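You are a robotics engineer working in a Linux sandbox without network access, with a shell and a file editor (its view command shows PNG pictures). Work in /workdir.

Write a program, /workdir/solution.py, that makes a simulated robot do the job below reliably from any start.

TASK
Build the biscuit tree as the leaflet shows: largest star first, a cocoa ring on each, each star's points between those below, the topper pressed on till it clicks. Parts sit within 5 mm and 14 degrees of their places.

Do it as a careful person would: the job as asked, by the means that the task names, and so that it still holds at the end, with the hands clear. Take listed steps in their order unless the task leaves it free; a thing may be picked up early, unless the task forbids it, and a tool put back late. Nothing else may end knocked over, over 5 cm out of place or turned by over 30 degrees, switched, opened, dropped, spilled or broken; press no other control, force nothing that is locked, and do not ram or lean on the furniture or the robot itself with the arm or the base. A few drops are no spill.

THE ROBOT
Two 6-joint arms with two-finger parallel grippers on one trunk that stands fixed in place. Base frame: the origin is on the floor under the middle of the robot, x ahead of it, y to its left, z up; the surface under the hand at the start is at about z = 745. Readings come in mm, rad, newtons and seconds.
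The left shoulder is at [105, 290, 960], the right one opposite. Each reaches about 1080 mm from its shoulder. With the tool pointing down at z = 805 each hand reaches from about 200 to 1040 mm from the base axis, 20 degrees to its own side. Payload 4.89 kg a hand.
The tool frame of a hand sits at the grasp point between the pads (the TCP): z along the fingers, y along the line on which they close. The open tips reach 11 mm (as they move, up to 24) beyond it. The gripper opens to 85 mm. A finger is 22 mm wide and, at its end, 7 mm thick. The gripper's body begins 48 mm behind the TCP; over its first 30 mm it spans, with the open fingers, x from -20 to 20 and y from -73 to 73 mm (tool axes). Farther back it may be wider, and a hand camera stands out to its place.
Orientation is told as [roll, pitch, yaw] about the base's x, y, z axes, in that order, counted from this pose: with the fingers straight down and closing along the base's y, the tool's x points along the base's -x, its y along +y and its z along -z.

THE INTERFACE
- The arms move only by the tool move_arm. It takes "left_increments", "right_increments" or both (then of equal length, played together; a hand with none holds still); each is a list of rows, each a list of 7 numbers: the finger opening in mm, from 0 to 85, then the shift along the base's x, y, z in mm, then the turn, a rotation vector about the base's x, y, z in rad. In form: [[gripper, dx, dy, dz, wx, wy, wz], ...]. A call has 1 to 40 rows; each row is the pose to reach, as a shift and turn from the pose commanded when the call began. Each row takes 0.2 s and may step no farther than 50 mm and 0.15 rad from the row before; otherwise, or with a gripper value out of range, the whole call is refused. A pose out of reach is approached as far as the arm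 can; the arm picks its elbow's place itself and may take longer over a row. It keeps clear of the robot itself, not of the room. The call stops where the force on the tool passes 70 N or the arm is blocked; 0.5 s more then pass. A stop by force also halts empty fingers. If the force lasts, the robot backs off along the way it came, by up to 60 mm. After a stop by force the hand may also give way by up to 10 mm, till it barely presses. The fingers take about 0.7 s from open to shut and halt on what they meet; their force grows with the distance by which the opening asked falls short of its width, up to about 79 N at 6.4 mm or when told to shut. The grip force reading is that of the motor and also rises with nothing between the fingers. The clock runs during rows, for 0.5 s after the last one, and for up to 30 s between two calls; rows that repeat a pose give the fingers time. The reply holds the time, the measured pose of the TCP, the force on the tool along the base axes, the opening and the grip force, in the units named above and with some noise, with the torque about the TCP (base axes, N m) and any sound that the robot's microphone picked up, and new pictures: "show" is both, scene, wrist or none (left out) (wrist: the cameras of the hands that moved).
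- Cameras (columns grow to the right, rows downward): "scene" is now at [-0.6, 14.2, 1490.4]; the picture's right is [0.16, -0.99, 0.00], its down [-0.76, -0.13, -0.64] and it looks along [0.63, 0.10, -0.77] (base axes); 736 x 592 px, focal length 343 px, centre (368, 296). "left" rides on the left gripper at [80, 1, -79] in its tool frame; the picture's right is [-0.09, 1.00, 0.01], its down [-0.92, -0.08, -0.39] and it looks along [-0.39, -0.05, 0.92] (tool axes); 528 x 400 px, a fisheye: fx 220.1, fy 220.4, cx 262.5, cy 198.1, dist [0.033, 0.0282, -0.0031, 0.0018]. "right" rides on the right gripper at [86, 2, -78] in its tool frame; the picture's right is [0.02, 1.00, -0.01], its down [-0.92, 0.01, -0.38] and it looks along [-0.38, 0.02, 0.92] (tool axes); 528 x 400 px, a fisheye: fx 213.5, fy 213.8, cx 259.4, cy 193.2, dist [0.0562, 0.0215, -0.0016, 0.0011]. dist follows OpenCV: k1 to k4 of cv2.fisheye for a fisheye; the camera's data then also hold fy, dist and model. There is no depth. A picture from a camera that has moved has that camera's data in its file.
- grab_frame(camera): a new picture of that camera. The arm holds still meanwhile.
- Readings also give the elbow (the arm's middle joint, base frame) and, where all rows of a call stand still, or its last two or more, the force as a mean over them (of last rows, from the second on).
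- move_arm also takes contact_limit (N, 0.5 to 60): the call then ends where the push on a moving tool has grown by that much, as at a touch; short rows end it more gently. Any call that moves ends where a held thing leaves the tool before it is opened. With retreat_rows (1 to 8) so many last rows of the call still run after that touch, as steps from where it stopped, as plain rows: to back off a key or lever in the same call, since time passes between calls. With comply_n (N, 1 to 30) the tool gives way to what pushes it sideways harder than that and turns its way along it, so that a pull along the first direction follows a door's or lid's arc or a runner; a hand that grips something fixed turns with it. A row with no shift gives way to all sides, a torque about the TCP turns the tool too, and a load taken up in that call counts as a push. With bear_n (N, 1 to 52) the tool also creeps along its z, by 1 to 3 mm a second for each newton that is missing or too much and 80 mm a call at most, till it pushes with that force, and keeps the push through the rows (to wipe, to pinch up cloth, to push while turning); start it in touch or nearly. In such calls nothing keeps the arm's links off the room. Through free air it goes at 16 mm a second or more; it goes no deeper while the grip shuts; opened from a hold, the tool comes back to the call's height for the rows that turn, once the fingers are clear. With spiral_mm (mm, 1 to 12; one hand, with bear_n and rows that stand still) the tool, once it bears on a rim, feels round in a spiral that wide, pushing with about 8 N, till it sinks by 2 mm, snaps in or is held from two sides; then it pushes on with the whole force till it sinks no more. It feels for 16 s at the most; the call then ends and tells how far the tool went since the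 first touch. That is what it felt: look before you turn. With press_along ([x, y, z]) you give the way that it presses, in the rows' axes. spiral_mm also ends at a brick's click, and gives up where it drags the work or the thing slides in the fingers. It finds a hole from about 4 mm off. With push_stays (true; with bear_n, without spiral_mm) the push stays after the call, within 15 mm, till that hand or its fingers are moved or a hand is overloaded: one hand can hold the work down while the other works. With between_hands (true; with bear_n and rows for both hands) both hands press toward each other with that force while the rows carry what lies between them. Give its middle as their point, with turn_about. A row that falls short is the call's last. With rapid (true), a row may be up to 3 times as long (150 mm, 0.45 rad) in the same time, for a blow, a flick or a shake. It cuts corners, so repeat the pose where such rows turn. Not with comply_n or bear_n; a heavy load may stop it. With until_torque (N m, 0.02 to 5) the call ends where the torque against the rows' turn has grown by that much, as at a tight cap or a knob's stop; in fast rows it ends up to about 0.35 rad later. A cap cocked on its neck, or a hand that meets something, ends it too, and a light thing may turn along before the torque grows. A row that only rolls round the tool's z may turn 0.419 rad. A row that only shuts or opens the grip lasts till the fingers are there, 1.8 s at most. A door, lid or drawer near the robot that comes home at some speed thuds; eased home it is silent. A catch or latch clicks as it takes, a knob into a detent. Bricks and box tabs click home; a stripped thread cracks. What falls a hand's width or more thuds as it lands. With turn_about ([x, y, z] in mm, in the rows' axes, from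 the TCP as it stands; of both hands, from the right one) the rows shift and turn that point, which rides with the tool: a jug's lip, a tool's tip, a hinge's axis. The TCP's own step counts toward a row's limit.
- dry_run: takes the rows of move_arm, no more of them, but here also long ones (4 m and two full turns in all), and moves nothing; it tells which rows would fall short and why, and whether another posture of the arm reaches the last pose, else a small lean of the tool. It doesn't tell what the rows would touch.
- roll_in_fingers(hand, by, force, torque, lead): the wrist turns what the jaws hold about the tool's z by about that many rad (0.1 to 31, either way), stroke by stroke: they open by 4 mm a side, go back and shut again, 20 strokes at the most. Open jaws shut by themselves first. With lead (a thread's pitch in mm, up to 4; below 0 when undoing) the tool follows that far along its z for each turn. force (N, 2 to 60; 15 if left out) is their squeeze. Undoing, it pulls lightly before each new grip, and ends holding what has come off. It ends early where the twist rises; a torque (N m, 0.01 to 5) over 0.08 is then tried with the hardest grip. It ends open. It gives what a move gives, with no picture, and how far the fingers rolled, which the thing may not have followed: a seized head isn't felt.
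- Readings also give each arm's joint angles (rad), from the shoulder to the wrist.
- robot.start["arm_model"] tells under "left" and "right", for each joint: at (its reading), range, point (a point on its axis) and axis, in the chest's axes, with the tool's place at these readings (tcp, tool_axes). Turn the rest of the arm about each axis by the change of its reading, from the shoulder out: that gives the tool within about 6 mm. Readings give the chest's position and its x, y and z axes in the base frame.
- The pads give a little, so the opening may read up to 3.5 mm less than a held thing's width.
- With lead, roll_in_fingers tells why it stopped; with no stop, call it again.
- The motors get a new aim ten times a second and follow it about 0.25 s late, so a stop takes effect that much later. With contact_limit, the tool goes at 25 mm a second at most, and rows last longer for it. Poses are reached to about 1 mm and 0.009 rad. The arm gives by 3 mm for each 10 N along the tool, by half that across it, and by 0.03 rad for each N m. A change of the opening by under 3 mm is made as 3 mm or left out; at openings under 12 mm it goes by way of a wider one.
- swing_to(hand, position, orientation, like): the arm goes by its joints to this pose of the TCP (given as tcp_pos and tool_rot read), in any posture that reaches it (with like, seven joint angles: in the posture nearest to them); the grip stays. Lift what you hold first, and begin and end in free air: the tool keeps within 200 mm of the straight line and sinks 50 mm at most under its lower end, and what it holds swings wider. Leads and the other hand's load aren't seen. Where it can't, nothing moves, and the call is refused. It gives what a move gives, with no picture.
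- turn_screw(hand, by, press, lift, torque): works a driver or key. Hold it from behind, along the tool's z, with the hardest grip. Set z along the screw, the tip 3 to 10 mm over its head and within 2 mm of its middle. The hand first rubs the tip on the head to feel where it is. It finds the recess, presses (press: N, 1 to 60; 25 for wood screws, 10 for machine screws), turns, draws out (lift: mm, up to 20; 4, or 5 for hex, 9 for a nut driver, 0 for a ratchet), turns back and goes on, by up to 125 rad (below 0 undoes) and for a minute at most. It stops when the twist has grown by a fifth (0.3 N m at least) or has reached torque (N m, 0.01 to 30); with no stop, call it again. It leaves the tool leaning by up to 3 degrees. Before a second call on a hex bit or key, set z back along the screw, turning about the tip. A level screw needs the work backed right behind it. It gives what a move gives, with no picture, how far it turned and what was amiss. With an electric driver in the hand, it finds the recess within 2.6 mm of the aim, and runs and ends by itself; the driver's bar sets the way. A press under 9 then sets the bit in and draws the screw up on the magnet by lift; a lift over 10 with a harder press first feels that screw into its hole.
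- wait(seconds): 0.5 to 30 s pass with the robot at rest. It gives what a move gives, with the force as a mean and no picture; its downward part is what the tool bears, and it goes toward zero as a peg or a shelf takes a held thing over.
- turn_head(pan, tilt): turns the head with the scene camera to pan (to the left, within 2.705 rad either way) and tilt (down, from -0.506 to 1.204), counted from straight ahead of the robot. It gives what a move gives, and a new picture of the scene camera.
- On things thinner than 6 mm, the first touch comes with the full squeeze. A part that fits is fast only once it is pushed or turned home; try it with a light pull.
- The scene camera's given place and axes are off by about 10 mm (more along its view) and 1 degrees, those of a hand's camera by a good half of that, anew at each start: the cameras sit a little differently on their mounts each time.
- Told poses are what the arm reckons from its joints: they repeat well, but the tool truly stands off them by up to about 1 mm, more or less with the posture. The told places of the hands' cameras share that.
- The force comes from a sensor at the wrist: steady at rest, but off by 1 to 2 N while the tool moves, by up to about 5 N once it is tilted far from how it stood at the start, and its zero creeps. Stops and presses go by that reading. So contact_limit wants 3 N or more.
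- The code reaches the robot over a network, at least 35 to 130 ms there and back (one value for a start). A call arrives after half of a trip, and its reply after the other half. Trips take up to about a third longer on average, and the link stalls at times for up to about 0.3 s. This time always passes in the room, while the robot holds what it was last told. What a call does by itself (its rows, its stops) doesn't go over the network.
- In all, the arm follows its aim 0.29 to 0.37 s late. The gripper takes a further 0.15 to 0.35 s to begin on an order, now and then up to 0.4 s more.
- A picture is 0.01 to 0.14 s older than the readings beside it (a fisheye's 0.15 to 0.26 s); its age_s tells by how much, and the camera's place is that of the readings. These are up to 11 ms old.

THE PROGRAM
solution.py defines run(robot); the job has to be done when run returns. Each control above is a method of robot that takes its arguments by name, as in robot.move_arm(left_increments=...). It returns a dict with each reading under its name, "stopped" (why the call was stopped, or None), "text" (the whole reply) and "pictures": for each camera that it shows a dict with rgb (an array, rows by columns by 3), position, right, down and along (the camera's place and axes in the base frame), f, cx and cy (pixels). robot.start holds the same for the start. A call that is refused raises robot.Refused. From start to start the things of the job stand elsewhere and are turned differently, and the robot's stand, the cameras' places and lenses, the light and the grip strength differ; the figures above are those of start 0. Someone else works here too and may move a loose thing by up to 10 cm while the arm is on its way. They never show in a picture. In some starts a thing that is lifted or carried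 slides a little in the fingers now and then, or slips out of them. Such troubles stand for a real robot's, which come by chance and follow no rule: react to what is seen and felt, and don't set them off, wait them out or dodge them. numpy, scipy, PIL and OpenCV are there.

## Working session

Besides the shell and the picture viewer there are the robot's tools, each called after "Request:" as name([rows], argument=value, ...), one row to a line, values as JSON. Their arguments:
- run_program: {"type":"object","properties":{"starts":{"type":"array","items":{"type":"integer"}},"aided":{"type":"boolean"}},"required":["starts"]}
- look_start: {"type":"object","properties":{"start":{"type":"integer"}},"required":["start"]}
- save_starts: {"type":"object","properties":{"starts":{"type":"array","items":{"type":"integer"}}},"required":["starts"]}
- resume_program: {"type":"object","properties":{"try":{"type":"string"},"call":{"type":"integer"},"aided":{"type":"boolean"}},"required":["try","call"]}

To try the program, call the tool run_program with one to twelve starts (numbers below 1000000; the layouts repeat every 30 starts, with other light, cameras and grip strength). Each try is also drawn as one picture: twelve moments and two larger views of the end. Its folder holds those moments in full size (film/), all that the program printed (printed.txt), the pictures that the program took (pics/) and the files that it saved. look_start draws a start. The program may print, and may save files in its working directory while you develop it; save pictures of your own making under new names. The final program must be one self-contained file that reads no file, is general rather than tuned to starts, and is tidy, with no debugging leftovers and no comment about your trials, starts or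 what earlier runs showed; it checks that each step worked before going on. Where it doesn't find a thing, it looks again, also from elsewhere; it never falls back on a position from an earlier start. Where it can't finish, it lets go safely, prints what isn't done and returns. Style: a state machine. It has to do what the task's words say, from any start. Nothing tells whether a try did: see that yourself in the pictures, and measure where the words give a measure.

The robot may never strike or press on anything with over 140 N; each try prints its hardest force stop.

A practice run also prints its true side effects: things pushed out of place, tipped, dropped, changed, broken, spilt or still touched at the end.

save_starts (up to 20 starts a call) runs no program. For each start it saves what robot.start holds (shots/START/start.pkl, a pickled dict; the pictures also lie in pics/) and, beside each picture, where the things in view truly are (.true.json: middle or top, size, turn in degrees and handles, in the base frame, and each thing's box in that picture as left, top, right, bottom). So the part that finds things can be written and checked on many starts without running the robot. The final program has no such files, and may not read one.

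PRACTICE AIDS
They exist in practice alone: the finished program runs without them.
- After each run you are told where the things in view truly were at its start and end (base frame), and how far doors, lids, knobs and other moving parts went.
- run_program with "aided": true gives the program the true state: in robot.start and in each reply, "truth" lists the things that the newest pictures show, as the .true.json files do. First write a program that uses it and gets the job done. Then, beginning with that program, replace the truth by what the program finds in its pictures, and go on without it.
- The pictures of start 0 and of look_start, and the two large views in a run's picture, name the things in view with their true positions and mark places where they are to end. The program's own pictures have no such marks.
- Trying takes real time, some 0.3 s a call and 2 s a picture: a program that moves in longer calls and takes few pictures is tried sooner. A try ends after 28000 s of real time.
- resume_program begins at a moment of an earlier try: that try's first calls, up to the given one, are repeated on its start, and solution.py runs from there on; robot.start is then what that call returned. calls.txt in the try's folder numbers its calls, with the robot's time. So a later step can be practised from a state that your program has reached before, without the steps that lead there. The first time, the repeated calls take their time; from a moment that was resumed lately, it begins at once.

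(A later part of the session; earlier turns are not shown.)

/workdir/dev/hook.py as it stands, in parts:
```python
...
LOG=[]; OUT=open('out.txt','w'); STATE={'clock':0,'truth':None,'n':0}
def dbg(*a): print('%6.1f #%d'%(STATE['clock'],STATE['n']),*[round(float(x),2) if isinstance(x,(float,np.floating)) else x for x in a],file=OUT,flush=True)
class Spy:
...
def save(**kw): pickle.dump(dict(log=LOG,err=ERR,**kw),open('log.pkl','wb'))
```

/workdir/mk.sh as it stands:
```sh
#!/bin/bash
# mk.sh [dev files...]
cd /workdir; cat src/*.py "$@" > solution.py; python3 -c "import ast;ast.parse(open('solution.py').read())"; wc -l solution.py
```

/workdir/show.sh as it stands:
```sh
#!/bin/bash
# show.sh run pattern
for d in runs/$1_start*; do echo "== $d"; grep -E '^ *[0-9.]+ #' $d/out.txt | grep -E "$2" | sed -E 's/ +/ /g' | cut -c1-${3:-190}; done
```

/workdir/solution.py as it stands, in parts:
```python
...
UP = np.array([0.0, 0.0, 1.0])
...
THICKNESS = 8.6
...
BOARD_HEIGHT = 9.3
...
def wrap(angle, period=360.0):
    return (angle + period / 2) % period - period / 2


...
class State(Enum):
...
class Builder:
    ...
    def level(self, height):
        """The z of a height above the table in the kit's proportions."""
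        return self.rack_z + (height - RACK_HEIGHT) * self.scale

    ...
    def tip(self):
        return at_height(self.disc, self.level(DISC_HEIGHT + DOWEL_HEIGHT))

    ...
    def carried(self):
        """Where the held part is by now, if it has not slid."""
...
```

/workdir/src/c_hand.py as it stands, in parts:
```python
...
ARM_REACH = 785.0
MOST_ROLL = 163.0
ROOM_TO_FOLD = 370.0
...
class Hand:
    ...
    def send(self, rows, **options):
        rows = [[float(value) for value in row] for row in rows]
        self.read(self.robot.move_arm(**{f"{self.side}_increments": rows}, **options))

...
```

```bash
cd /workdir && sed -i 's/MOST_ROLL = 163.0/MOST_ROLL = 167.0/' src/c_hand.py && cat > dev/trace.py <<'E'
def tr(p):
    T=STATE['truth']
    if not T or p is None: return ''
    kind='star bis' if isinstance(p,Star) else 'ring'
    c=[t for t in T if kind in t['name']]
    if not c: return ''
    t=min(c,key=lambda t:np.linalg.norm(np.array(t['centre'])+UP*4.3-p.top))
    return 'TRUE d=%s dyaw=%.0f tilt=%s'%(np.round(np.array(t['centre'])+UP*4.3-p.top,1),wrap(t['yaw']+30-p.yaw,60) if kind!='ring' else wrap(t['yaw']-p.yaw,45),t['tilt'])
def short(p): return None if p is None else '%s %s yaw %.1f sl %s'%(type(p).__name__,np.round(p.top,1),p.yaw%60,np.round(p.slope,1))
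def wrapm(cls,name,after):
    f=getattr(cls,name)
    def g(self,*a,**k):
        pre=self.carried() if name=='see_held' else None
        if name.upper() in State.__members__: STATE['state']=name
        try: r=f(self,*a,**k)
        except Trouble as e:
            if name.upper() in State.__members__: dbg('TROUBLE',name,self.stacked,e,self.hand.side,self.hand.place,'h',self.hand.heading,'gf',self.hand.squeeze)
            raise
        after(self,r,a,pre); return r
    setattr(cls,name,g)
def _held(b,r,a,pre):
    big=np.linalg.norm(r.top-pre.top)>2.5 or abs(r.yaw-pre.yaw)>4 or np.abs(r.slope).max()>4
    dbg('  SLID' if big else '  held','d',np.round(r.top-pre.top,1),'dyaw',r.yaw-pre.yaw,'sl',np.round(r.slope,1),'gf',b.hand.squeeze,tr(r))
wrapm(Builder,'see_held',_held)
AFTER=dict(
 survey=lambda b,r: dbg('survey scale %.3f'%b.scale,'rack',b.rack_z,'yaw',b.table_yaw,'disc',b.disc,len(b.loose)),
 choose=lambda b,r: dbg('CHOOSE',b.stacked,short(b.part)),
 locate=lambda b,r: dbg('  located',short(b.part),tr(b.part)),
 aim=lambda b,r: dbg('  aim',b.hand.side,'h',b.hand.heading,'disc',b.disc),
 check=lambda b,r: dbg('  check' if r is State.CHOOSE else '  RECHECK',r.name,tr(replace(b.part,top=b.seat-UP*THICKNESS*b.scale)) if b.part else ''),
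 search=lambda b,r: dbg('SEARCHED',len(b.loose),'of',18-b.stacked,[short(p) for p in b.loose if min(np.linalg.norm(p.top-q) for q in b.posts)>4]),
 recover=lambda b,r: dbg('RECOVER ->',r.name),
 set_topper=lambda b,r: dbg('  set foot-tip',b.hand.place+b.hand.axes@b.held-b.tip),
 finish=lambda b,r: dbg('FINISH',b.stacked,b.topper_home))
for st in State:
    if st is not State.END: wrapm(Builder,st.name.lower(),lambda b,r,a,pre,n=st.name.lower(): AFTER.get(n,lambda b,r:0)(b,r))
wrapm(Builder,'see_topper',lambda b,r,a,pre: dbg('  topper',r and (r.foot-UP*b.level(BOARD_HEIGHT),r.axis)))
wrapm(Builder,'see_socket',lambda b,r,a,pre: dbg('  socket',r-a[0]))
_press=Hand.press
def press(self,most):
    rec=[]; send=self.send
    def spy(rows): send(rows); rec.append('%.1f:%.0f'%(self.place[2]-B.tip[2],self.force[2]))
    self.send=spy; _press(self,most); del self.send; dbg('  press',self.clicked,self.gap,' '.join(rec[:1]+rec[-4:]))
Hand.press=press
JAW=[]
wrapm(Hand,'set_opening',lambda h,r,a,pre: JAW.append((h.opening,h.gap,h.squeeze)))
_pinch=Hand.pinch
def pinch(self,width,**k):
    JAW.clear(); r=_pinch(self,width,**k)
    dbg('  pinch',B.stacked,self.side,'h %.0f w %.1f'%(self.heading,width),' '.join('%+.2f/%+.1f:%.1f'%(o-width,g-width,f) for o,g,f in JAW[1::2] if f>0.25),r); return r
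Hand.pinch=pinch
B=None
_look2=Hand.look
def look2(self):
    v=_look2(self); LOG[-1]['tag']=STATE.get('state')
    p=B.carried() if B.taken_at and isinstance(B.held,tuple) else B.part
    LOG[-1].update(k=B.stacked,disc=B.disc,heading=self.heading,lean=self.lean,part=p and (type(p).__name__,dict(vars(p))))
    return v
Hand.look=look2
def run(robot):
    global B
    B=Builder(Spy(robot))
    try: B.run()
    except Exception: dbg(traceback.format_exc()); dbg('FAIL',traceback.format_exc().splitlines()[-1]); print('exception')
    save(scale=B.scale,rack=B.rack_z,**{h.side:(h.mount,B.rack_z) for h in B.hands})
E
cat > ev.sh <<'E'
#!/bin/bash
# events of a run
./show.sh $1 'TROUBLE|SLID|RECHECK|SEARCHED|FINISH|FAIL|heard|left the tool|blocked|press |set foot' 400 | sed -E 's/; the commanded pose[^[]*//; s/move_arm (stopped in)?//' | cut -c1-${2:-170}
E
chmod +x ev.sh; ./mk.sh dev/hook.py dev/trace.py; python3 -m pyflakes solution.py 2>&1 | head
```

```text
1401 solution.py
python3.13: No module named pyflakes
```

Request:
run_program(starts=[0,2,3,4,6,9,10,11], aided=true)

```text
start 0: the program ran to its end; ended at 462 s after 191 calls; force stops 0; side effects: tree star broken; picture: runs/016_start0/film.png
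truly, at the start (base frame, mm): iced star biscuit middle [623.0, 549.0, 787.0], turned -12.0 degrees; cocoa ring biscuit middle [398.0, 566.0, 787.0], turned -83.0 degrees; iced star biscuit middle [513.0, 402.0, 787.0], turned 41.0 degrees; cocoa ring biscuit middle [405.0, 505.0, 787.0], turned -83.0 degrees; iced star biscuit middle [673.0, -102.0, 787.0], turned 55.0 degrees; cocoa ring biscuit middle [412.0, 443.0, 787.0], turned -83.0 degrees; iced star biscuit middle [644.0, 408.0, 787.0], turned -22.0 degrees; cocoa ring biscuit middle [424.0, 339.0, 787.0], turned -83.0 degrees; iced star biscuit middle [494.0, 548.0, 787.0], turned -111.0 degrees; cocoa ring biscuit middle [456.0, -111.0, 787.0], turned -78.0 degrees; iced star biscuit middle [576.0, -209.0, 787.0], turned -179.0 degrees; cocoa ring biscuit middle [468.0, -168.0, 787.0], turned -78.0 degrees; iced star biscuit middle [552.0, -108.0, 787.0], turned -165.0 degrees; cocoa ring biscuit middle [479.0, -224.0, 787.0], turned -78.0 degrees; iced star biscuit middle [699.0, -209.0, 787.0], turned 83.0 degrees; cocoa ring biscuit middle [491.0, -281.0, 787.0], turned -78.0 degrees
truly, at the end (base frame, mm): iced star biscuit middle [-10293.0, 23602.0, -60000.0], turned -1.0 degrees; cocoa ring biscuit middle [398.0, 566.0, 787.0], turned -83.0 degrees; iced star biscuit middle [513.0, 402.0, 787.0], turned 41.0 degrees; cocoa ring biscuit middle [405.0, 505.0, 787.0], turned -83.0 degrees; iced star biscuit middle [673.0, -102.0, 787.0], turned 55.0 degrees; cocoa ring biscuit middle [412.0, 443.0, 787.0], turned -83.0 degrees; iced star biscuit middle [644.0, 408.0, 787.0], turned -22.0 degrees; cocoa ring biscuit middle [424.0, 339.0, 787.0], turned -83.0 degrees; iced star biscuit middle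 [494.0, 548.0, 787.0], turned -111.0 degrees; cocoa ring biscuit middle [456.0, -111.0, 787.0], turned -78.0 degrees; iced star biscuit middle [576.0, -209.0, 787.0], turned -179.0 degrees; cocoa ring biscuit middle [468.0, -168.0, 787.0], turned -78.0 degrees; iced star biscuit middle [552.0, -108.0, 787.0], turned -165.0 degrees; cocoa ring biscuit middle [479.0, -224.0, 787.0], turned -78.0 degrees; iced star biscuit middle [699.0, -209.0, 787.0], turned 83.0 degrees; cocoa ring biscuit middle [491.0, -281.0, 787.0], turned -78.0 degrees
AIM: the biscuit is not in the fingers as it should be
CHOOSE: the next biscuit was not found
CHOOSE: the next biscuit was not found
CHOOSE: the next biscuit was not found
CHOOSE: the next biscuit was not found
CHOOSE: the next biscuit was not found
CHOOSE: the next biscuit was not found
Not done: 18 biscuits are not on the tree, and the topper has not clicked.

start 2: the program ran to its end; ended at 1458 s after 847 calls; force stops 0; side effects: none; picture: runs/016_start2/film.png
truly, at the start (base frame, mm): iced star biscuit middle [538.0, 336.0, 798.0], turned -29.0 degrees; cocoa ring biscuit middle [413.0, 503.0, 798.0], turned 155.0 degrees; iced star biscuit middle [745.0, -144.0, 798.0], turned 154.0 degrees; cocoa ring biscuit middle [423.0, 439.0, 798.0], turned -82.0 degrees; iced star biscuit middle [648.0, 493.0, 798.0], turned -35.0 degrees; cocoa ring biscuit middle [432.0, 376.0, 798.0], turned -82.0 degrees; iced star biscuit middle [674.0, 347.0, 798.0], turned -49.0 degrees; cocoa ring biscuit middle [448.0, 268.0, 798.0], turned -82.0 degrees; iced star biscuit middle [655.0, -264.0, 798.0], turned 5.0 degrees; cocoa ring biscuit middle [522.0, -173.0, 798.0], turned -73.0 degrees; iced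 star biscuit middle [513.0, 488.0, 798.0], turned -11.0 degrees; cocoa ring biscuit middle [539.0, -231.0, 798.0], turned -73.0 degrees; iced star biscuit middle [621.0, -161.0, 798.0], turned -7.0 degrees; cocoa ring biscuit middle [556.0, -289.0, 798.0], turned -4.0 degrees; iced star biscuit middle [783.0, -252.0, 798.0], turned -21.0 degrees; cocoa ring biscuit middle [574.0, -346.0, 798.0], turned -73.0 degrees
truly, at the end (base frame, mm): iced star biscuit middle [643.0, 66.0, 778.0], turned -17.0 degrees; cocoa ring biscuit middle [643.0, 66.0, 928.0], turned -130.0 degrees; iced star biscuit middle [643.0, 67.0, 795.0], turned 128.0 degrees; cocoa ring biscuit middle [643.0, 66.0, 892.0], turned -50.0 degrees; iced star biscuit middle [642.0, 66.0, 813.0], turned -77.0 degrees; iced star biscuit middle [642.0, 66.0, 831.0], turned -47.0 degrees; iced star biscuit middle [644.0, 67.0, 848.0], turned -17.0 degrees; iced star biscuit middle [643.0, 67.0, 866.0], turned 73.0 degrees; iced star biscuit middle [643.0, 67.0, 883.0], turned -17.0 degrees; iced star biscuit middle [643.0, 67.0, 901.0], turned -47.0 degrees; iced star biscuit middle [643.0, 67.0, 919.0], turned -137.0 degrees; cocoa ring biscuit middle [643.0, 67.0, 910.0], turned -60.0 degrees; marzipan topper middle [643.0, 67.0, 959.0], turned 103.0 degrees; small star board middle [675.0, -253.0, 776.0], turned -73.0 degrees; large star board middle [566.0, 406.0, 776.0], turned -82.0 degrees; salt shaker middle [960.0, -222.0, 805.0], turned 24.0 degrees
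The tree is built and the topper has clicked.

start 3: the program ran to its end; ended at 1645 s after 906 calls; force stops 0; side effects: none; picture: runs/016_start3/film.png
truly, at the start (base frame, mm): iced star biscuit middle [499.0, 419.0, 781.0], turned -43.0 degrees; cocoa ring biscuit middle [414.0, 594.0, 781.0], turned -93.0 degrees; iced star biscuit middle [628.0, 543.0, 781.0], turned 142.0 degrees; cocoa ring biscuit middle [411.0, 534.0, 781.0], turned -93.0 degrees; iced star biscuit middle [626.0, 404.0, 781.0], turned -73.0 degrees; cocoa ring biscuit middle [409.0, 474.0, 781.0], turned -93.0 degrees; iced star biscuit middle [704.0, -56.0, 781.0], turned 22.0 degrees; cocoa ring biscuit middle [404.0, 372.0, 781.0], turned -93.0 degrees; iced star biscuit middle [583.0, -126.0, 781.0], turned -40.0 degrees; cocoa ring biscuit middle [501.0, 1.0, 781.0], turned -96.0 degrees; iced star biscuit middle [503.0, 562.0, 781.0], turned -110.0 degrees; cocoa ring biscuit middle [495.0, -55.0, 781.0], turned -96.0 degrees; iced star biscuit middle [591.0, -24.0, 781.0], turned 175.0 degrees; cocoa ring biscuit middle [488.0, -111.0, 781.0], turned -96.0 degrees; iced star biscuit middle [697.0, -162.0, 781.0], turned -19.0 degrees; cocoa ring biscuit middle [482.0, -167.0, 781.0], turned -96.0 degrees
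truly, at the end (base frame, mm): iced star biscuit middle [595.0, 186.0, 763.0], turned -34.0 degrees; cocoa ring biscuit middle [596.0, 185.0, 903.0], turned -112.0 degrees; iced star biscuit middle [596.0, 185.0, 779.0], turned 116.0 degrees; cocoa ring biscuit middle [595.0, 185.0, 870.0], turned -112.0 degrees; iced star biscuit middle [595.0, 185.0, 796.0], turned -94.0 degrees; iced star biscuit middle [596.0, 185.0, 812.0], turned 56.0 degrees; iced star biscuit middle [596.0, 185.0, 829.0], turned -35.0 degrees; iced star biscuit middle [596.0, 185.0, 845.0], turned -65.0 degrees; iced star biscuit middle [596.0, 186.0, 862.0], turned -154.0 degrees; iced star biscuit middle [596.0, 185.0, 878.0], turned -64.0 degrees; cocoa ring biscuit middle [595.0, 185.0, 853.0], turned -122.0 degrees; iced star biscuit middle [596.0, 185.0, 895.0], turned 26.0 degrees; cocoa ring biscuit middle [596.0, 185.0, 886.0], turned -122.0 degrees; marzipan topper middle [596.0, 185.0, 933.0], turned 85.0 degrees; small star board middle [603.0, -124.0, 761.0], turned -96.0 degrees; large star board middle [537.0, 478.0, 761.0], turned -93.0 degrees
SET_TOPPER: the topper is not in the fingers as it should be
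SET_TOPPER: the topper is not in the fingers as it should be
SET_TOPPER: the topper is not in the fingers as it should be
The tree is built and the topper has clicked.

start 4: the program ran to its end; ended at 1567 s after 878 calls; force stops 0; side effects: tree topper broken; picture: runs/016_start4/film.png
truly, at the start (base frame, mm): iced star biscuit middle [516.0, 198.0, 797.0], turned 31.0 degrees; cocoa ring biscuit middle [408.0, 371.0, 797.0], turned -87.0 degrees; iced star biscuit middle [636.0, 341.0, 797.0], turned -114.0 degrees; cocoa ring biscuit middle [412.0, 308.0, 797.0], turned -87.0 degrees; iced star biscuit middle [681.0, -171.0, 797.0], turned -64.0 degrees; cocoa ring biscuit middle [416.0, 245.0, 797.0], turned -87.0 degrees; iced star biscuit middle [569.0, -267.0, 797.0], turned 2.0 degrees; cocoa ring biscuit middle [422.0, 138.0, 797.0], turned -87.0 degrees; iced star biscuit middle [650.0, 196.0, 797.0], turned -49.0 degrees; cocoa ring biscuit middle [460.0, -151.0, 797.0], turned 115.0 degrees; iced star biscuit middle [505.0, 348.0, 797.0], turned 95.0 degrees; cocoa ring biscuit middle [465.0, -210.0, 797.0], turned -86.0 degrees; iced star biscuit middle [558.0, -161.0, 797.0], turned 140.0 degrees; cocoa ring biscuit middle [469.0, -269.0, 797.0], turned -86.0 degrees; iced star biscuit middle [694.0, -282.0, 797.0], turned 129.0 degrees; cocoa ring biscuit middle [473.0, -328.0, 797.0], turned -86.0 degrees
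truly, at the end (base frame, mm): iced star biscuit middle [621.0, -11.0, 777.0], turned 34.0 degrees; cocoa ring biscuit middle [621.0, -11.0, 924.0], turned -59.0 degrees; iced star biscuit middle [620.0, -11.0, 794.0], turned -116.0 degrees; cocoa ring biscuit middle [621.0, -11.0, 890.0], turned -59.0 degrees; iced star biscuit middle [621.0, -10.0, 812.0], turned -86.0 degrees; iced star biscuit middle [621.0, -10.0, 829.0], turned 5.0 degrees; iced star biscuit middle [621.0, -10.0, 846.0], turned -26.0 degrees; iced star biscuit middle [621.0, -10.0, 864.0], turned 124.0 degrees; iced star biscuit middle [621.0, -11.0, 881.0], turned 154.0 degrees; iced star biscuit middle [621.0, -11.0, 898.0], turned 124.0 degrees; iced star biscuit middle [621.0, -11.0, 916.0], turned 154.0 degrees; cocoa ring biscuit middle [620.0, -11.0, 907.0], turned -69.0 degrees; marzipan topper middle [627.0, -204.0, 788.0], turned -177.0 degrees; small star board middle [590.0, -261.0, 776.0], turned -86.0 degrees; large star board middle [549.0, 263.0, 776.0], turned -87.0 degrees; marble tree stand middle [620.0, -11.0, 849.0], turned -73.0 degrees
TAKE_TOPPER: the fingers found nothing
TAKE_TOPPER: the fingers found nothing
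FIND_TOPPER: the topper was not found
FIND_TOPPER: the topper was not found
FIND_TOPPER: the topper was not found
FIND_TOPPER: the topper was not found
FIND_TOPPER: the topper was not found
Not done: 0 biscuits are not on the tree, and the topper has not clicked.

start 6: the program ran to its end; ended at 429 s after 182 calls; force stops 0; side effects: none; picture: runs/016_start6/film.png
truly, at the start (base frame, mm): iced star biscuit middle [618.0, 181.0, 797.0], turned 131.0 degrees; cocoa ring biscuit middle [485.0, 332.0, 797.0], turned -77.0 degrees; iced star biscuit middle [712.0, 341.0, 797.0], turned -61.0 degrees; cocoa ring biscuit middle [499.0, 271.0, 797.0], turned -77.0 degrees; iced star biscuit middle [749.0, 202.0, 797.0], turned 82.0 degrees; cocoa ring biscuit middle [513.0, 210.0, 797.0], turned -77.0 degrees; iced star biscuit middle [705.0, -314.0, 797.0], turned -69.0 degrees; cocoa ring biscuit middle [537.0, 108.0, 797.0], turned -77.0 degrees; iced star biscuit middle [596.0, -409.0, 797.0], turned 24.0 degrees; cocoa ring biscuit middle [488.0, -296.0, 797.0], turned -56.0 degrees; iced star biscuit middle [583.0, 325.0, 797.0], turned 34.0 degrees; cocoa ring biscuit middle [492.0, -354.0, 797.0], turned -86.0 degrees; iced star biscuit middle [584.0, -304.0, 797.0], turned -20.0 degrees; cocoa ring biscuit middle [497.0, -412.0, 797.0], turned -86.0 degrees; iced star biscuit middle [719.0, -424.0, 797.0], turned -9.0 degrees; cocoa ring biscuit middle [501.0, -471.0, 797.0], turned -86.0 degrees
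truly, at the end (base frame, mm): iced star biscuit middle [620.0, 178.0, 799.0], turned 132.0 degrees; cocoa ring biscuit middle [485.0, 332.0, 797.0], turned -77.0 degrees; iced star biscuit middle [712.0, 341.0, 797.0], turned -61.0 degrees; cocoa ring biscuit middle [499.0, 271.0, 797.0], turned -77.0 degrees; iced star biscuit middle [749.0, 202.0, 797.0], turned 82.0 degrees; cocoa ring biscuit middle [513.0, 210.0, 797.0], turned -77.0 degrees; iced star biscuit middle [705.0, -314.0, 797.0], turned -69.0 degrees; cocoa ring biscuit middle [537.0, 108.0, 797.0], turned -77.0 degrees; iced star biscuit middle [596.0, -409.0, 797.0], turned 24.0 degrees; cocoa ring biscuit middle [488.0, -296.0, 797.0], turned -56.0 degrees; iced star biscuit middle [583.0, 325.0, 797.0], turned 34.0 degrees; cocoa ring biscuit middle [492.0, -354.0, 797.0], turned -86.0 degrees; iced star biscuit middle [584.0, -304.0, 797.0], turned -20.0 degrees; cocoa ring biscuit middle [497.0, -412.0, 797.0], turned -86.0 degrees; iced star biscuit middle [719.0, -424.0, 797.0], turned -9.0 degrees; cocoa ring biscuit middle [501.0, -471.0, 797.0], turned -86.0 degrees
THREAD: the biscuit did not go down the dowel
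AIM: the stand was not seen
CHOOSE: the next biscuit was not found
CHOOSE: the next biscuit was not found
CHOOSE: the next biscuit was not found
CHOOSE: the next biscuit was not found
CHOOSE: the next biscuit was not found
Not done: 18 biscuits are not on the tree, and the topper has not clicked.

start 9: the program ran to its end; ended at 1137 s after 719 calls; force stops 0; side effects: none; picture: runs/016_start9/film.png
truly, at the start (base frame, mm): iced star biscuit middle [766.0, 422.0, 779.0], turned -128.0 degrees; cocoa ring biscuit middle [544.0, 478.0, 779.0], turned -93.0 degrees; iced star biscuit middle [718.0, -168.0, 779.0], turned 4.0 degrees; cocoa ring biscuit middle [540.0, 415.0, 779.0], turned -93.0 degrees; iced star biscuit middle [630.0, 294.0, 779.0], turned 1.0 degrees; cocoa ring biscuit middle [537.0, 353.0, 779.0], turned -93.0 degrees; iced star biscuit middle [763.0, 277.0, 779.0], turned 124.0 degrees; cocoa ring biscuit middle [531.0, 247.0, 779.0], turned -93.0 degrees; iced star biscuit middle [588.0, -236.0, 779.0], turned 38.0 degrees; cocoa ring biscuit middle [508.0, -100.0, 779.0], turned -99.0 degrees; iced star biscuit middle [637.0, 444.0, 779.0], turned -79.0 degrees; cocoa ring biscuit middle [500.0, -158.0, 779.0], turned -99.0 degrees; iced star biscuit middle [602.0, -131.0, 779.0], turned -88.0 degrees; cocoa ring biscuit middle [491.0, -216.0, 779.0], turned -99.0 degrees; iced star biscuit middle [706.0, -279.0, 779.0], turned 73.0 degrees; cocoa ring biscuit middle [482.0, -275.0, 779.0], turned -99.0 degrees
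truly, at the end (base frame, mm): iced star biscuit middle [653.0, 21.0, 760.0], turned -156.0 degrees; cocoa ring biscuit middle [654.0, 22.0, 906.0], turned -113.0 degrees; iced star biscuit middle [653.0, 22.0, 777.0], turned -6.0 degrees; cocoa ring biscuit middle [653.0, 22.0, 889.0], turned -113.0 degrees; iced star biscuit middle [653.0, 22.0, 794.0], turned 24.0 degrees; iced star biscuit middle [653.0, 21.0, 811.0], turned 114.0 degrees; iced star biscuit middle [654.0, 22.0, 828.0], turned 24.0 degrees; iced star biscuit middle [654.0, 21.0, 846.0], turned -66.0 degrees; iced star biscuit middle [654.0, 22.0, 863.0], turned -96.0 degrees; iced star biscuit middle [653.0, 22.0, 880.0], turned 54.0 degrees; iced star biscuit middle [654.0, 22.0, 897.0], turned 24.0 degrees; marzipan topper middle [653.0, 22.0, 937.0], turned 84.0 degrees; small star board middle [610.0, -235.0, 758.0], turned -99.0 degrees; large star board middle [670.0, 355.0, 758.0], turned -93.0 degrees; marble tree stand middle [653.0, 22.0, 831.0], turned -70.0 degrees; salt shaker middle [923.0, 284.0, 787.0], turned -9.0 degrees
The tree is built and the topper has clicked.

start 10: the program ran to its end; ended at 1264 s after 750 calls; force stops 0; side effects: none; picture: runs/016_start10/film.png
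truly, at the start (base frame, mm): iced star biscuit middle [652.0, 455.0, 783.0], turned -103.0 degrees; cocoa ring biscuit middle [428.0, 450.0, 783.0], turned -78.0 degrees; iced star biscuit middle [686.0, 317.0, 783.0], turned -6.0 degrees; cocoa ring biscuit middle [440.0, 390.0, 783.0], turned -78.0 degrees; iced star biscuit middle [556.0, 299.0, 783.0], turned 100.0 degrees; cocoa ring biscuit middle [453.0, 330.0, 783.0], turned -78.0 degrees; iced star biscuit middle [695.0, -167.0, 783.0], turned 170.0 degrees; cocoa ring biscuit middle [475.0, 229.0, 783.0], turned -78.0 degrees; iced star biscuit middle [524.0, 442.0, 783.0], turned -128.0 degrees; cocoa ring biscuit middle [481.0, -148.0, 783.0], turned 138.0 degrees; iced star biscuit middle [587.0, -260.0, 783.0], turned -37.0 degrees; cocoa ring biscuit middle [485.0, -205.0, 783.0], turned -86.0 degrees; iced star biscuit middle [576.0, -157.0, 783.0], turned -20.0 degrees; cocoa ring biscuit middle [489.0, -263.0, 783.0], turned -86.0 degrees; iced star biscuit middle [708.0, -275.0, 783.0], turned -2.0 degrees; cocoa ring biscuit middle [494.0, -320.0, 783.0], turned -86.0 degrees
truly, at the end (base frame, mm): iced star biscuit middle [638.0, 74.0, 764.0], turned -142.0 degrees; cocoa ring biscuit middle [639.0, 75.0, 890.0], turned -54.0 degrees; iced star biscuit middle [639.0, 74.0, 781.0], turned 8.0 degrees; cocoa ring biscuit middle [639.0, 75.0, 856.0], turned -55.0 degrees; iced star biscuit middle [638.0, 74.0, 798.0], turned 98.0 degrees; iced star biscuit middle [638.0, 75.0, 814.0], turned -172.0 degrees; iced star biscuit middle [639.0, 75.0, 831.0], turned -141.0 degrees; iced star biscuit middle [638.0, 76.0, 848.0], turned -52.0 degrees; iced star biscuit middle [638.0, 76.0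, 865.0], turned -22.0 degrees; iced star biscuit middle [638.0, 76.0, 882.0], turned -52.0 degrees; cocoa ring biscuit middle [638.0, 76.0, 873.0], turned -65.0 degrees; iced star biscuit middle [638.0, 76.0, 899.0], turned -22.0 degrees; cocoa ring biscuit middle [638.0, 75.0, 907.0], turned -64.0 degrees; marzipan topper middle [639.0, 75.0, 937.0], turned 98.0 degrees; small star board middle [607.0, -254.0, 762.0], turned -86.0 degrees; large star board middle [579.0, 367.0, 762.0], turned -78.0 degrees
The tree is built and the topper has clicked.

start 11: the program ran to its end; ended at 1301 s after 744 calls; force stops 0; side effects: none; picture: runs/016_start11/film.png
truly, at the start (base frame, mm): iced star biscuit middle [572.0, 131.0, 790.0], turned -142.0 degrees; cocoa ring biscuit middle [443.0, 276.0, 790.0], turned -77.0 degrees; iced star biscuit middle [662.0, 285.0, 790.0], turned 46.0 degrees; cocoa ring biscuit middle [456.0, 218.0, 790.0], turned -77.0 degrees; iced star biscuit middle [665.0, -312.0, 790.0], turned -60.0 degrees; cocoa ring biscuit middle [470.0, 159.0, 790.0], turned -77.0 degrees; iced star biscuit middle [564.0, -410.0, 790.0], turned 160.0 degrees; cocoa ring biscuit middle [494.0, 60.0, 790.0], turned -77.0 degrees; iced star biscuit middle [698.0, 151.0, 790.0], turned -154.0 degrees; cocoa ring biscuit middle [454.0, -306.0, 790.0], turned -82.0 degrees; iced star biscuit middle [537.0, 270.0, 790.0], turned -82.0 degrees; cocoa ring biscuit middle [461.0, -362.0, 790.0], turned -82.0 degrees; iced star biscuit middle [548.0, -309.0, 790.0], turned 177.0 degrees; cocoa ring biscuit middle [469.0, -418.0, 790.0], turned -82.0 degrees; iced star biscuit middle [683.0, -417.0, 790.0], turned -5.0 degrees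; cocoa ring biscuit middle [477.0, -474.0, 790.0], turned -82.0 degrees
truly, at the end (base frame, mm): iced star biscuit middle [617.0, -81.0, 771.0], turned -139.0 degrees; cocoa ring biscuit middle [617.0, -81.0, 878.0], turned -52.0 degrees; iced star biscuit middle [616.0, -81.0, 788.0], turned 71.0 degrees; iced star biscuit middle [616.0, -81.0, 804.0], turned -80.0 degrees; iced star biscuit middle [617.0, -81.0, 821.0], turned -170.0 degrees; iced star biscuit middle [617.0, -81.0, 837.0], turned -139.0 degrees; iced star biscuit middle [617.0, -80.0, 854.0], turned -49.0 degrees; iced star biscuit middle [617.0, -81.0, 870.0], turned 160.0 degrees; iced star biscuit middle [617.0, -81.0, 887.0], turned -50.0 degrees; cocoa ring biscuit middle [617.0, -81.0, 895.0], turned -62.0 degrees; iced star biscuit middle [616.0, -81.0, 903.0], turned 41.0 degrees; cocoa ring biscuit middle [616.0, -81.0, 911.0], turned -62.0 degrees; marzipan topper middle [617.0, -81.0, 941.0], turned 101.0 degrees; small star board middle [583.0, -402.0, 770.0], turned -82.0 degrees; large star board middle [592.0, 198.0, 770.0], turned -77.0 degrees; marble tree stand middle [617.0, -81.0, 839.0], turned -71.0 degrees
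The tree is built and the topper has clicked.
```

```bash
cd /workdir && ./ev.sh 016 2>&1 | head -150; wc -l src/*.py
```

```text
== runs/016_start0
 84.1 #45 SLID d [ 0.8 -0.2 -6.7] dyaw -0.33 sl [9.8 6.8] gf 1.8 TRUE d=[-0.3 0.3 -1.1] dyaw=1 tilt=13
 90.5 #48 SLID d [ -3.8 8.7 -20.6] dyaw 0.93 sl [46.2 20.2] gf 1.6 TRUE d=[-1. 2.1 -0.4] dyaw=13 tilt=51
 93.5 #49 !! None ['heard: crash']
 93.5 #50 TROUBLE aim 0 the biscuit is not in the fingers as it should be left [561.2 182.2 983.3] h 292.36 gf 0.1
 102.7 #58 RECHECK SEARCH 
 145.0 #74 SEARCHED 15 of 18 []
 145.0 #74 TROUBLE choose 0 the next biscuit was not found right [ 514.9 -109.7 980.8] h 40 gf 0.0
 163.6 #82 RECHECK SEARCH 
 204.1 #97 SEARCHED 17 of 18 []
 204.1 #97 TROUBLE choose 0 the next biscuit was not found left [482.4 369.2 980.7] h 320 gf 0.1
 223.0 #105 RECHECK SEARCH 
 264.8 #120 SEARCHED 16 of 18 []
 264.8 #120 TROUBLE choose 0 the next biscuit was not found right [580.3 -68.4 980.4] h 40 gf 0.1
 285.0 #128 RECHECK SEARCH 
 326.1 #143 SEARCHED 17 of 18 []
 326.1 #143 TROUBLE choose 0 the next biscuit was not found left [404.3 408.5 980.8] h 320 gf 0.1
 345.8 #151 RECHECK SEARCH 
 387.4 #166 SEARCHED 17 of 18 []
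 387.4 #166 TROUBLE choose 0 the next biscuit was not found right [ 594.5 -169.8 980.8] h 40 gf 0.1
 407.2 #174 RECHECK SEARCH 
 448.5 #189 SEARCHED 14 of 18 ['Ring [ 504.2 -331.9 797.3] yaw 9.2 sl [0. 0.]']
 448.5 #189 TROUBLE choose 0 the next biscuit was not found left [463. 492.2 981.1] h 320 gf 0.1
 462.0 #191 FINISH 0 False
== runs/016_start10
1237.1 #731 set foot-tip [ 0.46 -0.05 -13.62]
1253.4 #744 !! None ['heard: snap']
1254.5 #745 press True 9.5 30.5:3 29.8:14 29.6:16 28.8:17 30.2:0
1264.1 #750 FINISH 18 True
== runs/016_start11
1273.9 #725 set foot-tip [ 0.3 0.07 -13.09]
1290.3 #738 !! None ['heard: snap']
1291.4 #739 press True 9.2 31.4:2 30.8:13 30.6:15 29.7:16 31.1:-2
1301.2 #744 FINISH 18 True
== runs/016_start2
 225.2 #126 SLID d [ -1.1 -6.7 -25.6] dyaw 0.2 sl [-48.1 3.8] gf 1.7 TRUE d=[-0.4 -3.6 0.4] dyaw=11 tilt=49
 228.2 #128 SLID d [-1.6 4.1 1.6] dyaw 3.9 sl [-42. 2.4] gf 3.6 TRUE d=[ 0.2 -2.8 0.6] dyaw=8 tilt=42
 229.4 #130 SLID d [-0.5 0.1 -0.2] dyaw -0.11 sl [-41.9 5.4] gf 2.4 TRUE d=[-0.7 -3.2 0.3] dyaw=8 tilt=42
 230.7 #132 SLID d [ 0.1 0.2 -0. ] dyaw -0.09 sl [-41.9 5.4] gf 3.2 TRUE d=[-0.5 -3.1 0.4] dyaw=8 tilt=43
1284.1 #752 !!  row 3 (right hand): the held thing left the tool[]
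1368.7 #791 !!  row 3 (right hand): the held thing left the tool[]
1381.7 #799 !!  row 3 (right hand): the held thing left the tool[]
1385.0 #801 !!  row 3 (right hand): the held thing left the tool[]
1430.2 #828 set foot-tip [ 0.25 -1.76 -11.21]
1446.5 #841 !! None ['heard: snap']
1448.2 #842 press True 9.6 33.2:2 32.5:13 32.4:15 31.5:16 32.9:0
1457.6 #847 FINISH 18 True
== runs/016_start3
1277.6 #720 !!  row 3 (right hand): the held thing left the tool[]
1290.4 #728 !!  row 3 (right hand): the held thing left the tool[]
1294.8 #730 !!  row 3 (right hand): the held thing left the tool[]
1310.8 #741 TROUBLE set_topper 18 the topper is not in the fingers as it should be right [596.3 185.7 955.8] h 85.61 gf 11.5
1415.2 #794 TROUBLE set_topper 18 the topper is not in the fingers as it should be right [595.7 185.7 955.1] h 85.61 gf 9.9
1520.4 #847 TROUBLE set_topper 18 the topper is not in the fingers as it should be right [595.8 185.7 955.2] h 85.61 gf 10.1
1635.1 #901 !! None ['heard: snap']
1637.1 #902 set foot-tip [ 0.16 0.13 -11.57]
1645.2 #906 FINISH 18 True
== runs/016_start4
1223.8 #711 !!  row 3 (right hand): the held thing left the tool[]
1227.3 #713 !!  row 3 (right hand): the held thing left the tool[]
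1239.5 #721 TROUBLE take_topper 18 the fingers found nothing right [ 628.4 -203.3 792.6] h 182.92 gf 0.0
1314.6 #761 TROUBLE take_topper 18 the fingers found nothing right [ 628.3 -204.8 792.9] h 182.0 gf 0.0
1364.8 #784 TROUBLE find_topper 18 the topper was not found left [513.7 177.9 991.1] h 320 gf 0.0
1412.8 #807 TROUBLE find_topper 18 the topper was not found left [557.2 287. 991. ] h 320 gf 0.1
1461.2 #830 TROUBLE find_topper 18 the topper was not found left [435.5 217.8 990.9] h 320 gf 0.1
1511.3 #853 TROUBLE find_topper 18 the topper was not found left [571.6 184.8 990.8] h 320 gf 0.1
1562.2 #876 TROUBLE find_topper 18 the topper was not found left [494.7 300.9 990.8] h 320 gf 0.0
1567.2 #878 FINISH 18 False
== runs/016_start6
 96.2 #50 TROUBLE thread 0 the biscuit did not go down the dowel left [651.2 -22.3 933.4] h 265.56 gf 2.2
 101.1 #54 SLID d [ 0.5 3.2 20. ] dyaw 0.22 sl [-17.5 0.6] gf 2.6 TRUE d=[ 0.5 -1.6 0.5] dyaw=1 tilt=17
 101.1 #54 TROUBLE aim 0 the stand was not seen left [523.7 26.7 992.6] h 265.41 gf 2.6
 127.8 #68 RECHECK SEARCH 
 171.8 #86 SEARCHED 18 of 18 ['Star [619.5 174.4 809. ] yaw 40.8 sl [0. 0.]']
 171.8 #86 TROUBLE choose 0 the next biscuit was not found right [ 583. -393. 991.4] h 40 gf 0.0
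 190.7 #94 RECHECK SEARCH 
 231.6 #109 SEARCHED 17 of 18 []
 231.6 #109 TROUBLE choose 0 the next biscuit was not found left [626. 245.7 991.8] h 320 gf 0.1
 250.9 #117 RECHECK SEARCH 
 293.0 #133 SEARCHED 17 of 18 []
 293.0 #133 TROUBLE choose 0 the next biscuit was not found right [ 504.4 -354.3 991.4] h 40 gf 0.1
 312.5 #141 RECHECK SEARCH 
 354.1 #156 SEARCHED 18 of 18 ['Star [621.2 176.4 801.6] yaw 42.1 sl [0. 0.]']
 354.1 #156 TROUBLE choose 0 the next biscuit was not found left [640.7 143.6 991.3] h 320 gf 0.1
 373.0 #164 RECHECK SEARCH 
 415.8 #180 SEARCHED 15 of 18 []
 415.8 #180 TROUBLE choose 0 the next biscuit was not found right [ 563.3 -270. 991.5] h 40 gf 0.0
 429.2 #182 FINISH 0 False
== runs/016_start9
1112.2 #700 set foot-tip [ 0.34 -0.33 -13.79]
1127.1 #713 !! None ['heard: snap']
1128.2 #714 press True 8.8 33.1:3 32.6:15 32.4:16 31.4:17 33.1:0
1136.9 #719 FINISH 18 True
   60 src/a_head.py
  387 src/b_vision.py
   49 src/bb_views.py
  135 src/c_hand.py
   59 src/d_grips.py
  609 src/e_build.py
 1299 total
```

```bash
cd /workdir && cat src/a_head.py src/c_hand.py src/d_grips.py
```

```text
"""Builds the biscuit tree: stars from large to small, a ring on each, the topper last.

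The hands lean so that their cameras look straight down past the fingertips. In that
attitude a biscuit can be held by its edge and carried all the way down the dowel.
Lengths are in mm and angles in degrees.
"""
import math
from dataclasses import dataclass, replace
from enum import Enum, auto
from functools import partial
from itertools import combinations

import cv2
import numpy as np
from scipy.ndimage import map_coordinates
from scipy.optimize import least_squares
from scipy.spatial.transform import Rotation

UP = np.array([0.0, 0.0, 1.0])

# Proportions of the kit; the survey measures the scale that goes with them.
TIERS = 9
MEAN_STAR_SIZE = 23.87
THICKNESS = 8.45
RING_RADIUS = 12.9
DISC_RADIUS = 62.0
DISC_HEIGHT = 18.9
DOWEL_HEIGHT = 167.0
RACK_HEIGHT = 46.3
BOARD_HEIGHT = 9.3
SOCKET_RADIUS = 10.7
SOCKET_HEIGHT = 17.1
SOCKET_DEPTH = 13.5
PLATE_MIDDLE = 29.7
PLATE_RADIUS = 17.9
PLATE_THICKNESS = 6.2
ROUGH_TABLE_Z = 745.0


def direction(heading):
    return np.array([math.cos(math.radians(heading)), math.sin(math.radians(heading)), 0.0])


def bearing(vector):
    return math.degrees(math.atan2(vector[1], vector[0]))


def wrap(angle, period=360.0):
    return (angle + period / 2) % period - period / 2


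def apart(a, b):
    """Distance between two places as seen from above."""
    return math.hypot(a[0] - b[0], a[1] - b[1])


def at_height(place, z):
    return np.array([place[0], place[1], z])



# ---------------------------------------------------------------- moving

FINGERS_DOWN = np.diag([-1.0, 1.0, -1.0])
WIDE_OPEN = 85.0
WRIST_LENGTH = 242.0
WRIST_OFFSET = 127.0
WRIST_LINK = 100.0
ARM_REACH = 785.0
MOST_ROLL = 167.0
ROOM_TO_FOLD = 370.0
LEAST_JAW_STEP = 3.2


class Trouble(Exception):
    """A step did not go as it should."""


def attitude(heading, lean):
    """Tool axes with the fingers leaning toward `heading` and the camera on top."""
    return Rotation.from_euler("yz", [lean, heading - 180], degrees=True).as_matrix() @ FINGERS_DOWN


def finger_corner(gap):
    """The lowest corner of the leaning fingers, in the tool frame."""
    return np.array([-11.0, 0.0, math.sqrt(57.15 ** 2 - (gap / 2 - 5.7) ** 2) - 32.7])


class Hand:
    def __init__(self, robot, side):
        self.robot, self.side = robot, side
        self.outward = 1 if side == "left" else -1
        self.foot = np.add(robot.start["chest position"], robot.start["arm_model"][side]["point"][0])
        self.mount = np.zeros(6)
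        self.opening = WIDE_OPEN
        self.clicked = False
        self.read(robot.start)
        self.aimed_place, self.aimed_axes = self.place, self.axes
        self.heading, self.lean = (bearing(self.axes[:, 1]) + 90) % 360, 0.0

    def read(self, reply):
        self.place = np.array(reply[f"{self.side}_tcp_pos"], float)
        self.axes = Rotation.from_euler("xyz", reply[f"{self.side}_tool_rot"]).as_matrix() @ FINGERS_DOWN
        self.force = np.array(reply[f"{self.side}_wrist_force"], float)
        self.gap = reply[f"{self.side}_finger_gap"]
        self.squeeze = reply[f"{self.side}_grasp_force"]
        self.stopped = reply["stopped"]
        heard = " ".join(line for line in reply["text"].splitlines() if line.startswith("heard"))
        self.clicked |= "snap" in heard or "click" in heard

    @property
    def holds(self):
        return self.squeeze > 0.6

    def send(self, rows, **options):
        rows = [[float(value) for value in row] for row in rows]
        self.read(self.robot.move_arm(**{f"{self.side}_increments": rows}, **options))

    def inward(self, turn):
        """The heading that is turned by `turn` from straight ahead toward the other arm."""
        return 180 + self.outward * (180 - turn)

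    def posture(self, place, heading, lean):
        """Where the forearm would end, and a measure of how far the pose strains the arm's limits."""
        along = attitude(heading, lean)[:, 2]
        wrist = place - WRIST_LENGTH * along
        radius = max(apart(wrist, self.foot), WRIST_OFFSET)
        swing = bearing(wrist - self.foot) + self.outward * math.degrees(math.asin(WRIST_OFFSET / radius))
        across = direction(swing + 90)
        link = np.cross(along, across)
        forearm = wrist - WRIST_LINK * link / np.linalg.norm(link) + self.outward * WRIST_OFFSET * across
        folded = ROOM_TO_FOLD - radius
        stretched = 5 * (np.linalg.norm(forearm - self.foot) - ARM_REACH)
        twisted = 20 * (abs(heading - swing - 180) - MOST_ROLL)
        return forearm, sum(max(0.0, excess) for excess in (folded, stretched, twisted))

    def go(self, place, heading=None, lean=None, pace=45.0, **options):
        """Moves along a line, easing in and out; `pace` is the longest step. False if it was stopped."""
        shift = place - self.aimed_place
        begin = np.array([self.heading, self.lean])
        end = np.array([self.heading if heading is None else heading, self.lean if lean is None else lean])
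        count = min(39, math.ceil(1.5 * max(np.linalg.norm(shift) / pace, np.linalg.norm(end - begin) / 7.0, 0.1)))
        rows = []
        for time in np.arange(1, count + 1) / count:
            share = time * time * (3 - 2 * time)
            turn = Rotation.from_matrix(attitude(*(begin + share * (end - begin))) @ self.aimed_axes.T)
            rows.append([self.opening, *(share * shift), *turn.as_rotvec()])
        self.send(rows + rows[-1:], **options)
        miss = self.place - place
        if not self.stopped and np.linalg.norm(miss) < 3:
            self.aimed_place, self.aimed_axes = place + 0.2 * miss, attitude(*end)
            self.heading, self.lean = end
            return True
        self.aimed_place = self.place
        if np.linalg.norm(end - begin) > 0.1 or not self.stopped:
            self.aimed_axes = self.axes
            self.heading = (bearing(self.axes[:, 1]) + 90) % 360
            self.lean = math.degrees(math.atan2(self.axes[2, 0], -self.axes[2, 2]))
        if not options:
            raise Trouble(f"the {self.side} hand did not get where it was sent")
        return False

    def set_opening(self, opening, rows=1):
        self.opening = min(max(opening, 0.0), WIDE_OPEN)
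        self.send([[self.opening, 0, 0, 0, 0, 0, 0]] * rows)

    def pinch(self, width, margin, squeeze, bite):
        """Closes on a brittle thing in steps finer than the jaws make in one go. False if nothing is there.

        It starts `margin` wider than `width`, and ends at the grip force `squeeze` or
        where the jaws are asked for `bite` less than they read.
        """
        opening = width + margin
        for _ in range(25):
            self.set_opening(opening + bite + LEAST_JAW_STEP)
            self.set_opening(opening, rows=3)
            if self.stopped:
                continue
            if self.squeeze >= squeeze or (self.holds and self.gap - opening > bite):
                return True
            if self.gap < width - margin - 2:
                break
            opening = np.clip(self.gap - bite + 0.3, opening - 0.6, opening - 0.12)
        return False

    def press(self, most):
        """Pushes down harder and harder till something clicks, and eases off again."""
        depth = 0.0
        while not self.clicked and self.force[2] < most and depth < most:
            self.send([[self.opening, 0, 0, -1.0, 0, 0, 0]] * 2)
            depth += 1.0
        self.send([[self.opening, 0, 0, depth, 0, 0, 0]] * 2)

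    def look(self):
        return View(self.robot.grab_frame(camera=self.side)["pictures"][self.side], self.mount)


# ---------------------------------------------------------------- grips

USUAL_LEAN = 38.0
FLANK_LEAN = 44.0
FLAT_LEAN = 54.0
CAMERA_HEADROOM = 112.0
BISCUIT_BITE = 1.0
TOPPER_PINCH = {"margin": 1.5, "squeeze": 9.0, "bite": 3.0}


@dataclass
class Grip:
    """How a biscuit is taken.

    The hand heads `twist` from the biscuit's yaw, give or take whole steps. The fingers'
    corner goes `back` behind its middle, `aside` to the left and `below` under its bottom.
    The jaws span `width`, give or take `margin`, and hold with the grip force `squeeze`.
    """
    twist: float
    step: float
    lean: float
    width: float
    below: float
    back: float = 0.0
    aside: float = 0.0
    margin: float = 1.5
    squeeze: float = 1.5


def star_grips(star, scale):
    """By two points near the star's middle; if the jaws can't span them, by a flank and the next point."""
    reach, blunt = 1.84 * star.size - 8.6 * scale, 2.55 * scale
    for spread, margin in ((90, 4.5), (60, 2.0)):
        back, across, _ = direction(spread)
        width = 2 * (reach * across + blunt * back)
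        if width < 72:
            return [Grip(spread, 60.0, USUAL_LEAN, width, 3.0, reach * back, margin=margin)]
    notch = star.inner * direction(30)
    taper = bearing([star.outer - notch[0], notch[1]])
    flank = direction(taper) @ [blunt, reach, 0]
    point, back = direction(30 + taper) @ [reach, blunt, 0], direction(30 + taper) @ [-blunt, reach, 0]
    return [Grip(-side * taper, 60.0, FLANK_LEAN, point + flank, 3.5, back + 1, side * (point - flank) / 2, squeeze=1.8)
            for side in (1, -1)]


def ring_grips(scale, dowel_left):
    """Leaning further where the dowel would otherwise meet the camera."""
    lean = FLAT_LEAN if dowel_left > CAMERA_HEADROOM else USUAL_LEAN
    return [Grip(22.5, 45.0, lean, 2 * RING_RADIUS * scale - 0.4, 1.0)]


def underside(place, heading, lean, gap):
    """Points on the lower side of the fingers and of the gripper's body."""
    fingers = [[-11, side * (gap / 2 + out), z] for side in (1, -1) for out, z in ((4, finger_corner(gap)[2]), (12, -15))]
    body = [[x, share * half, z] for x, half, z in ((-20, 65, -48), (-52, 37, -75), (-45, 25, -100), (-45, 25, -130))
            for share in np.linspace(-1, 1, 5)]
    return place + np.array(fingers + body) @ attitude(heading, lean).T
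```

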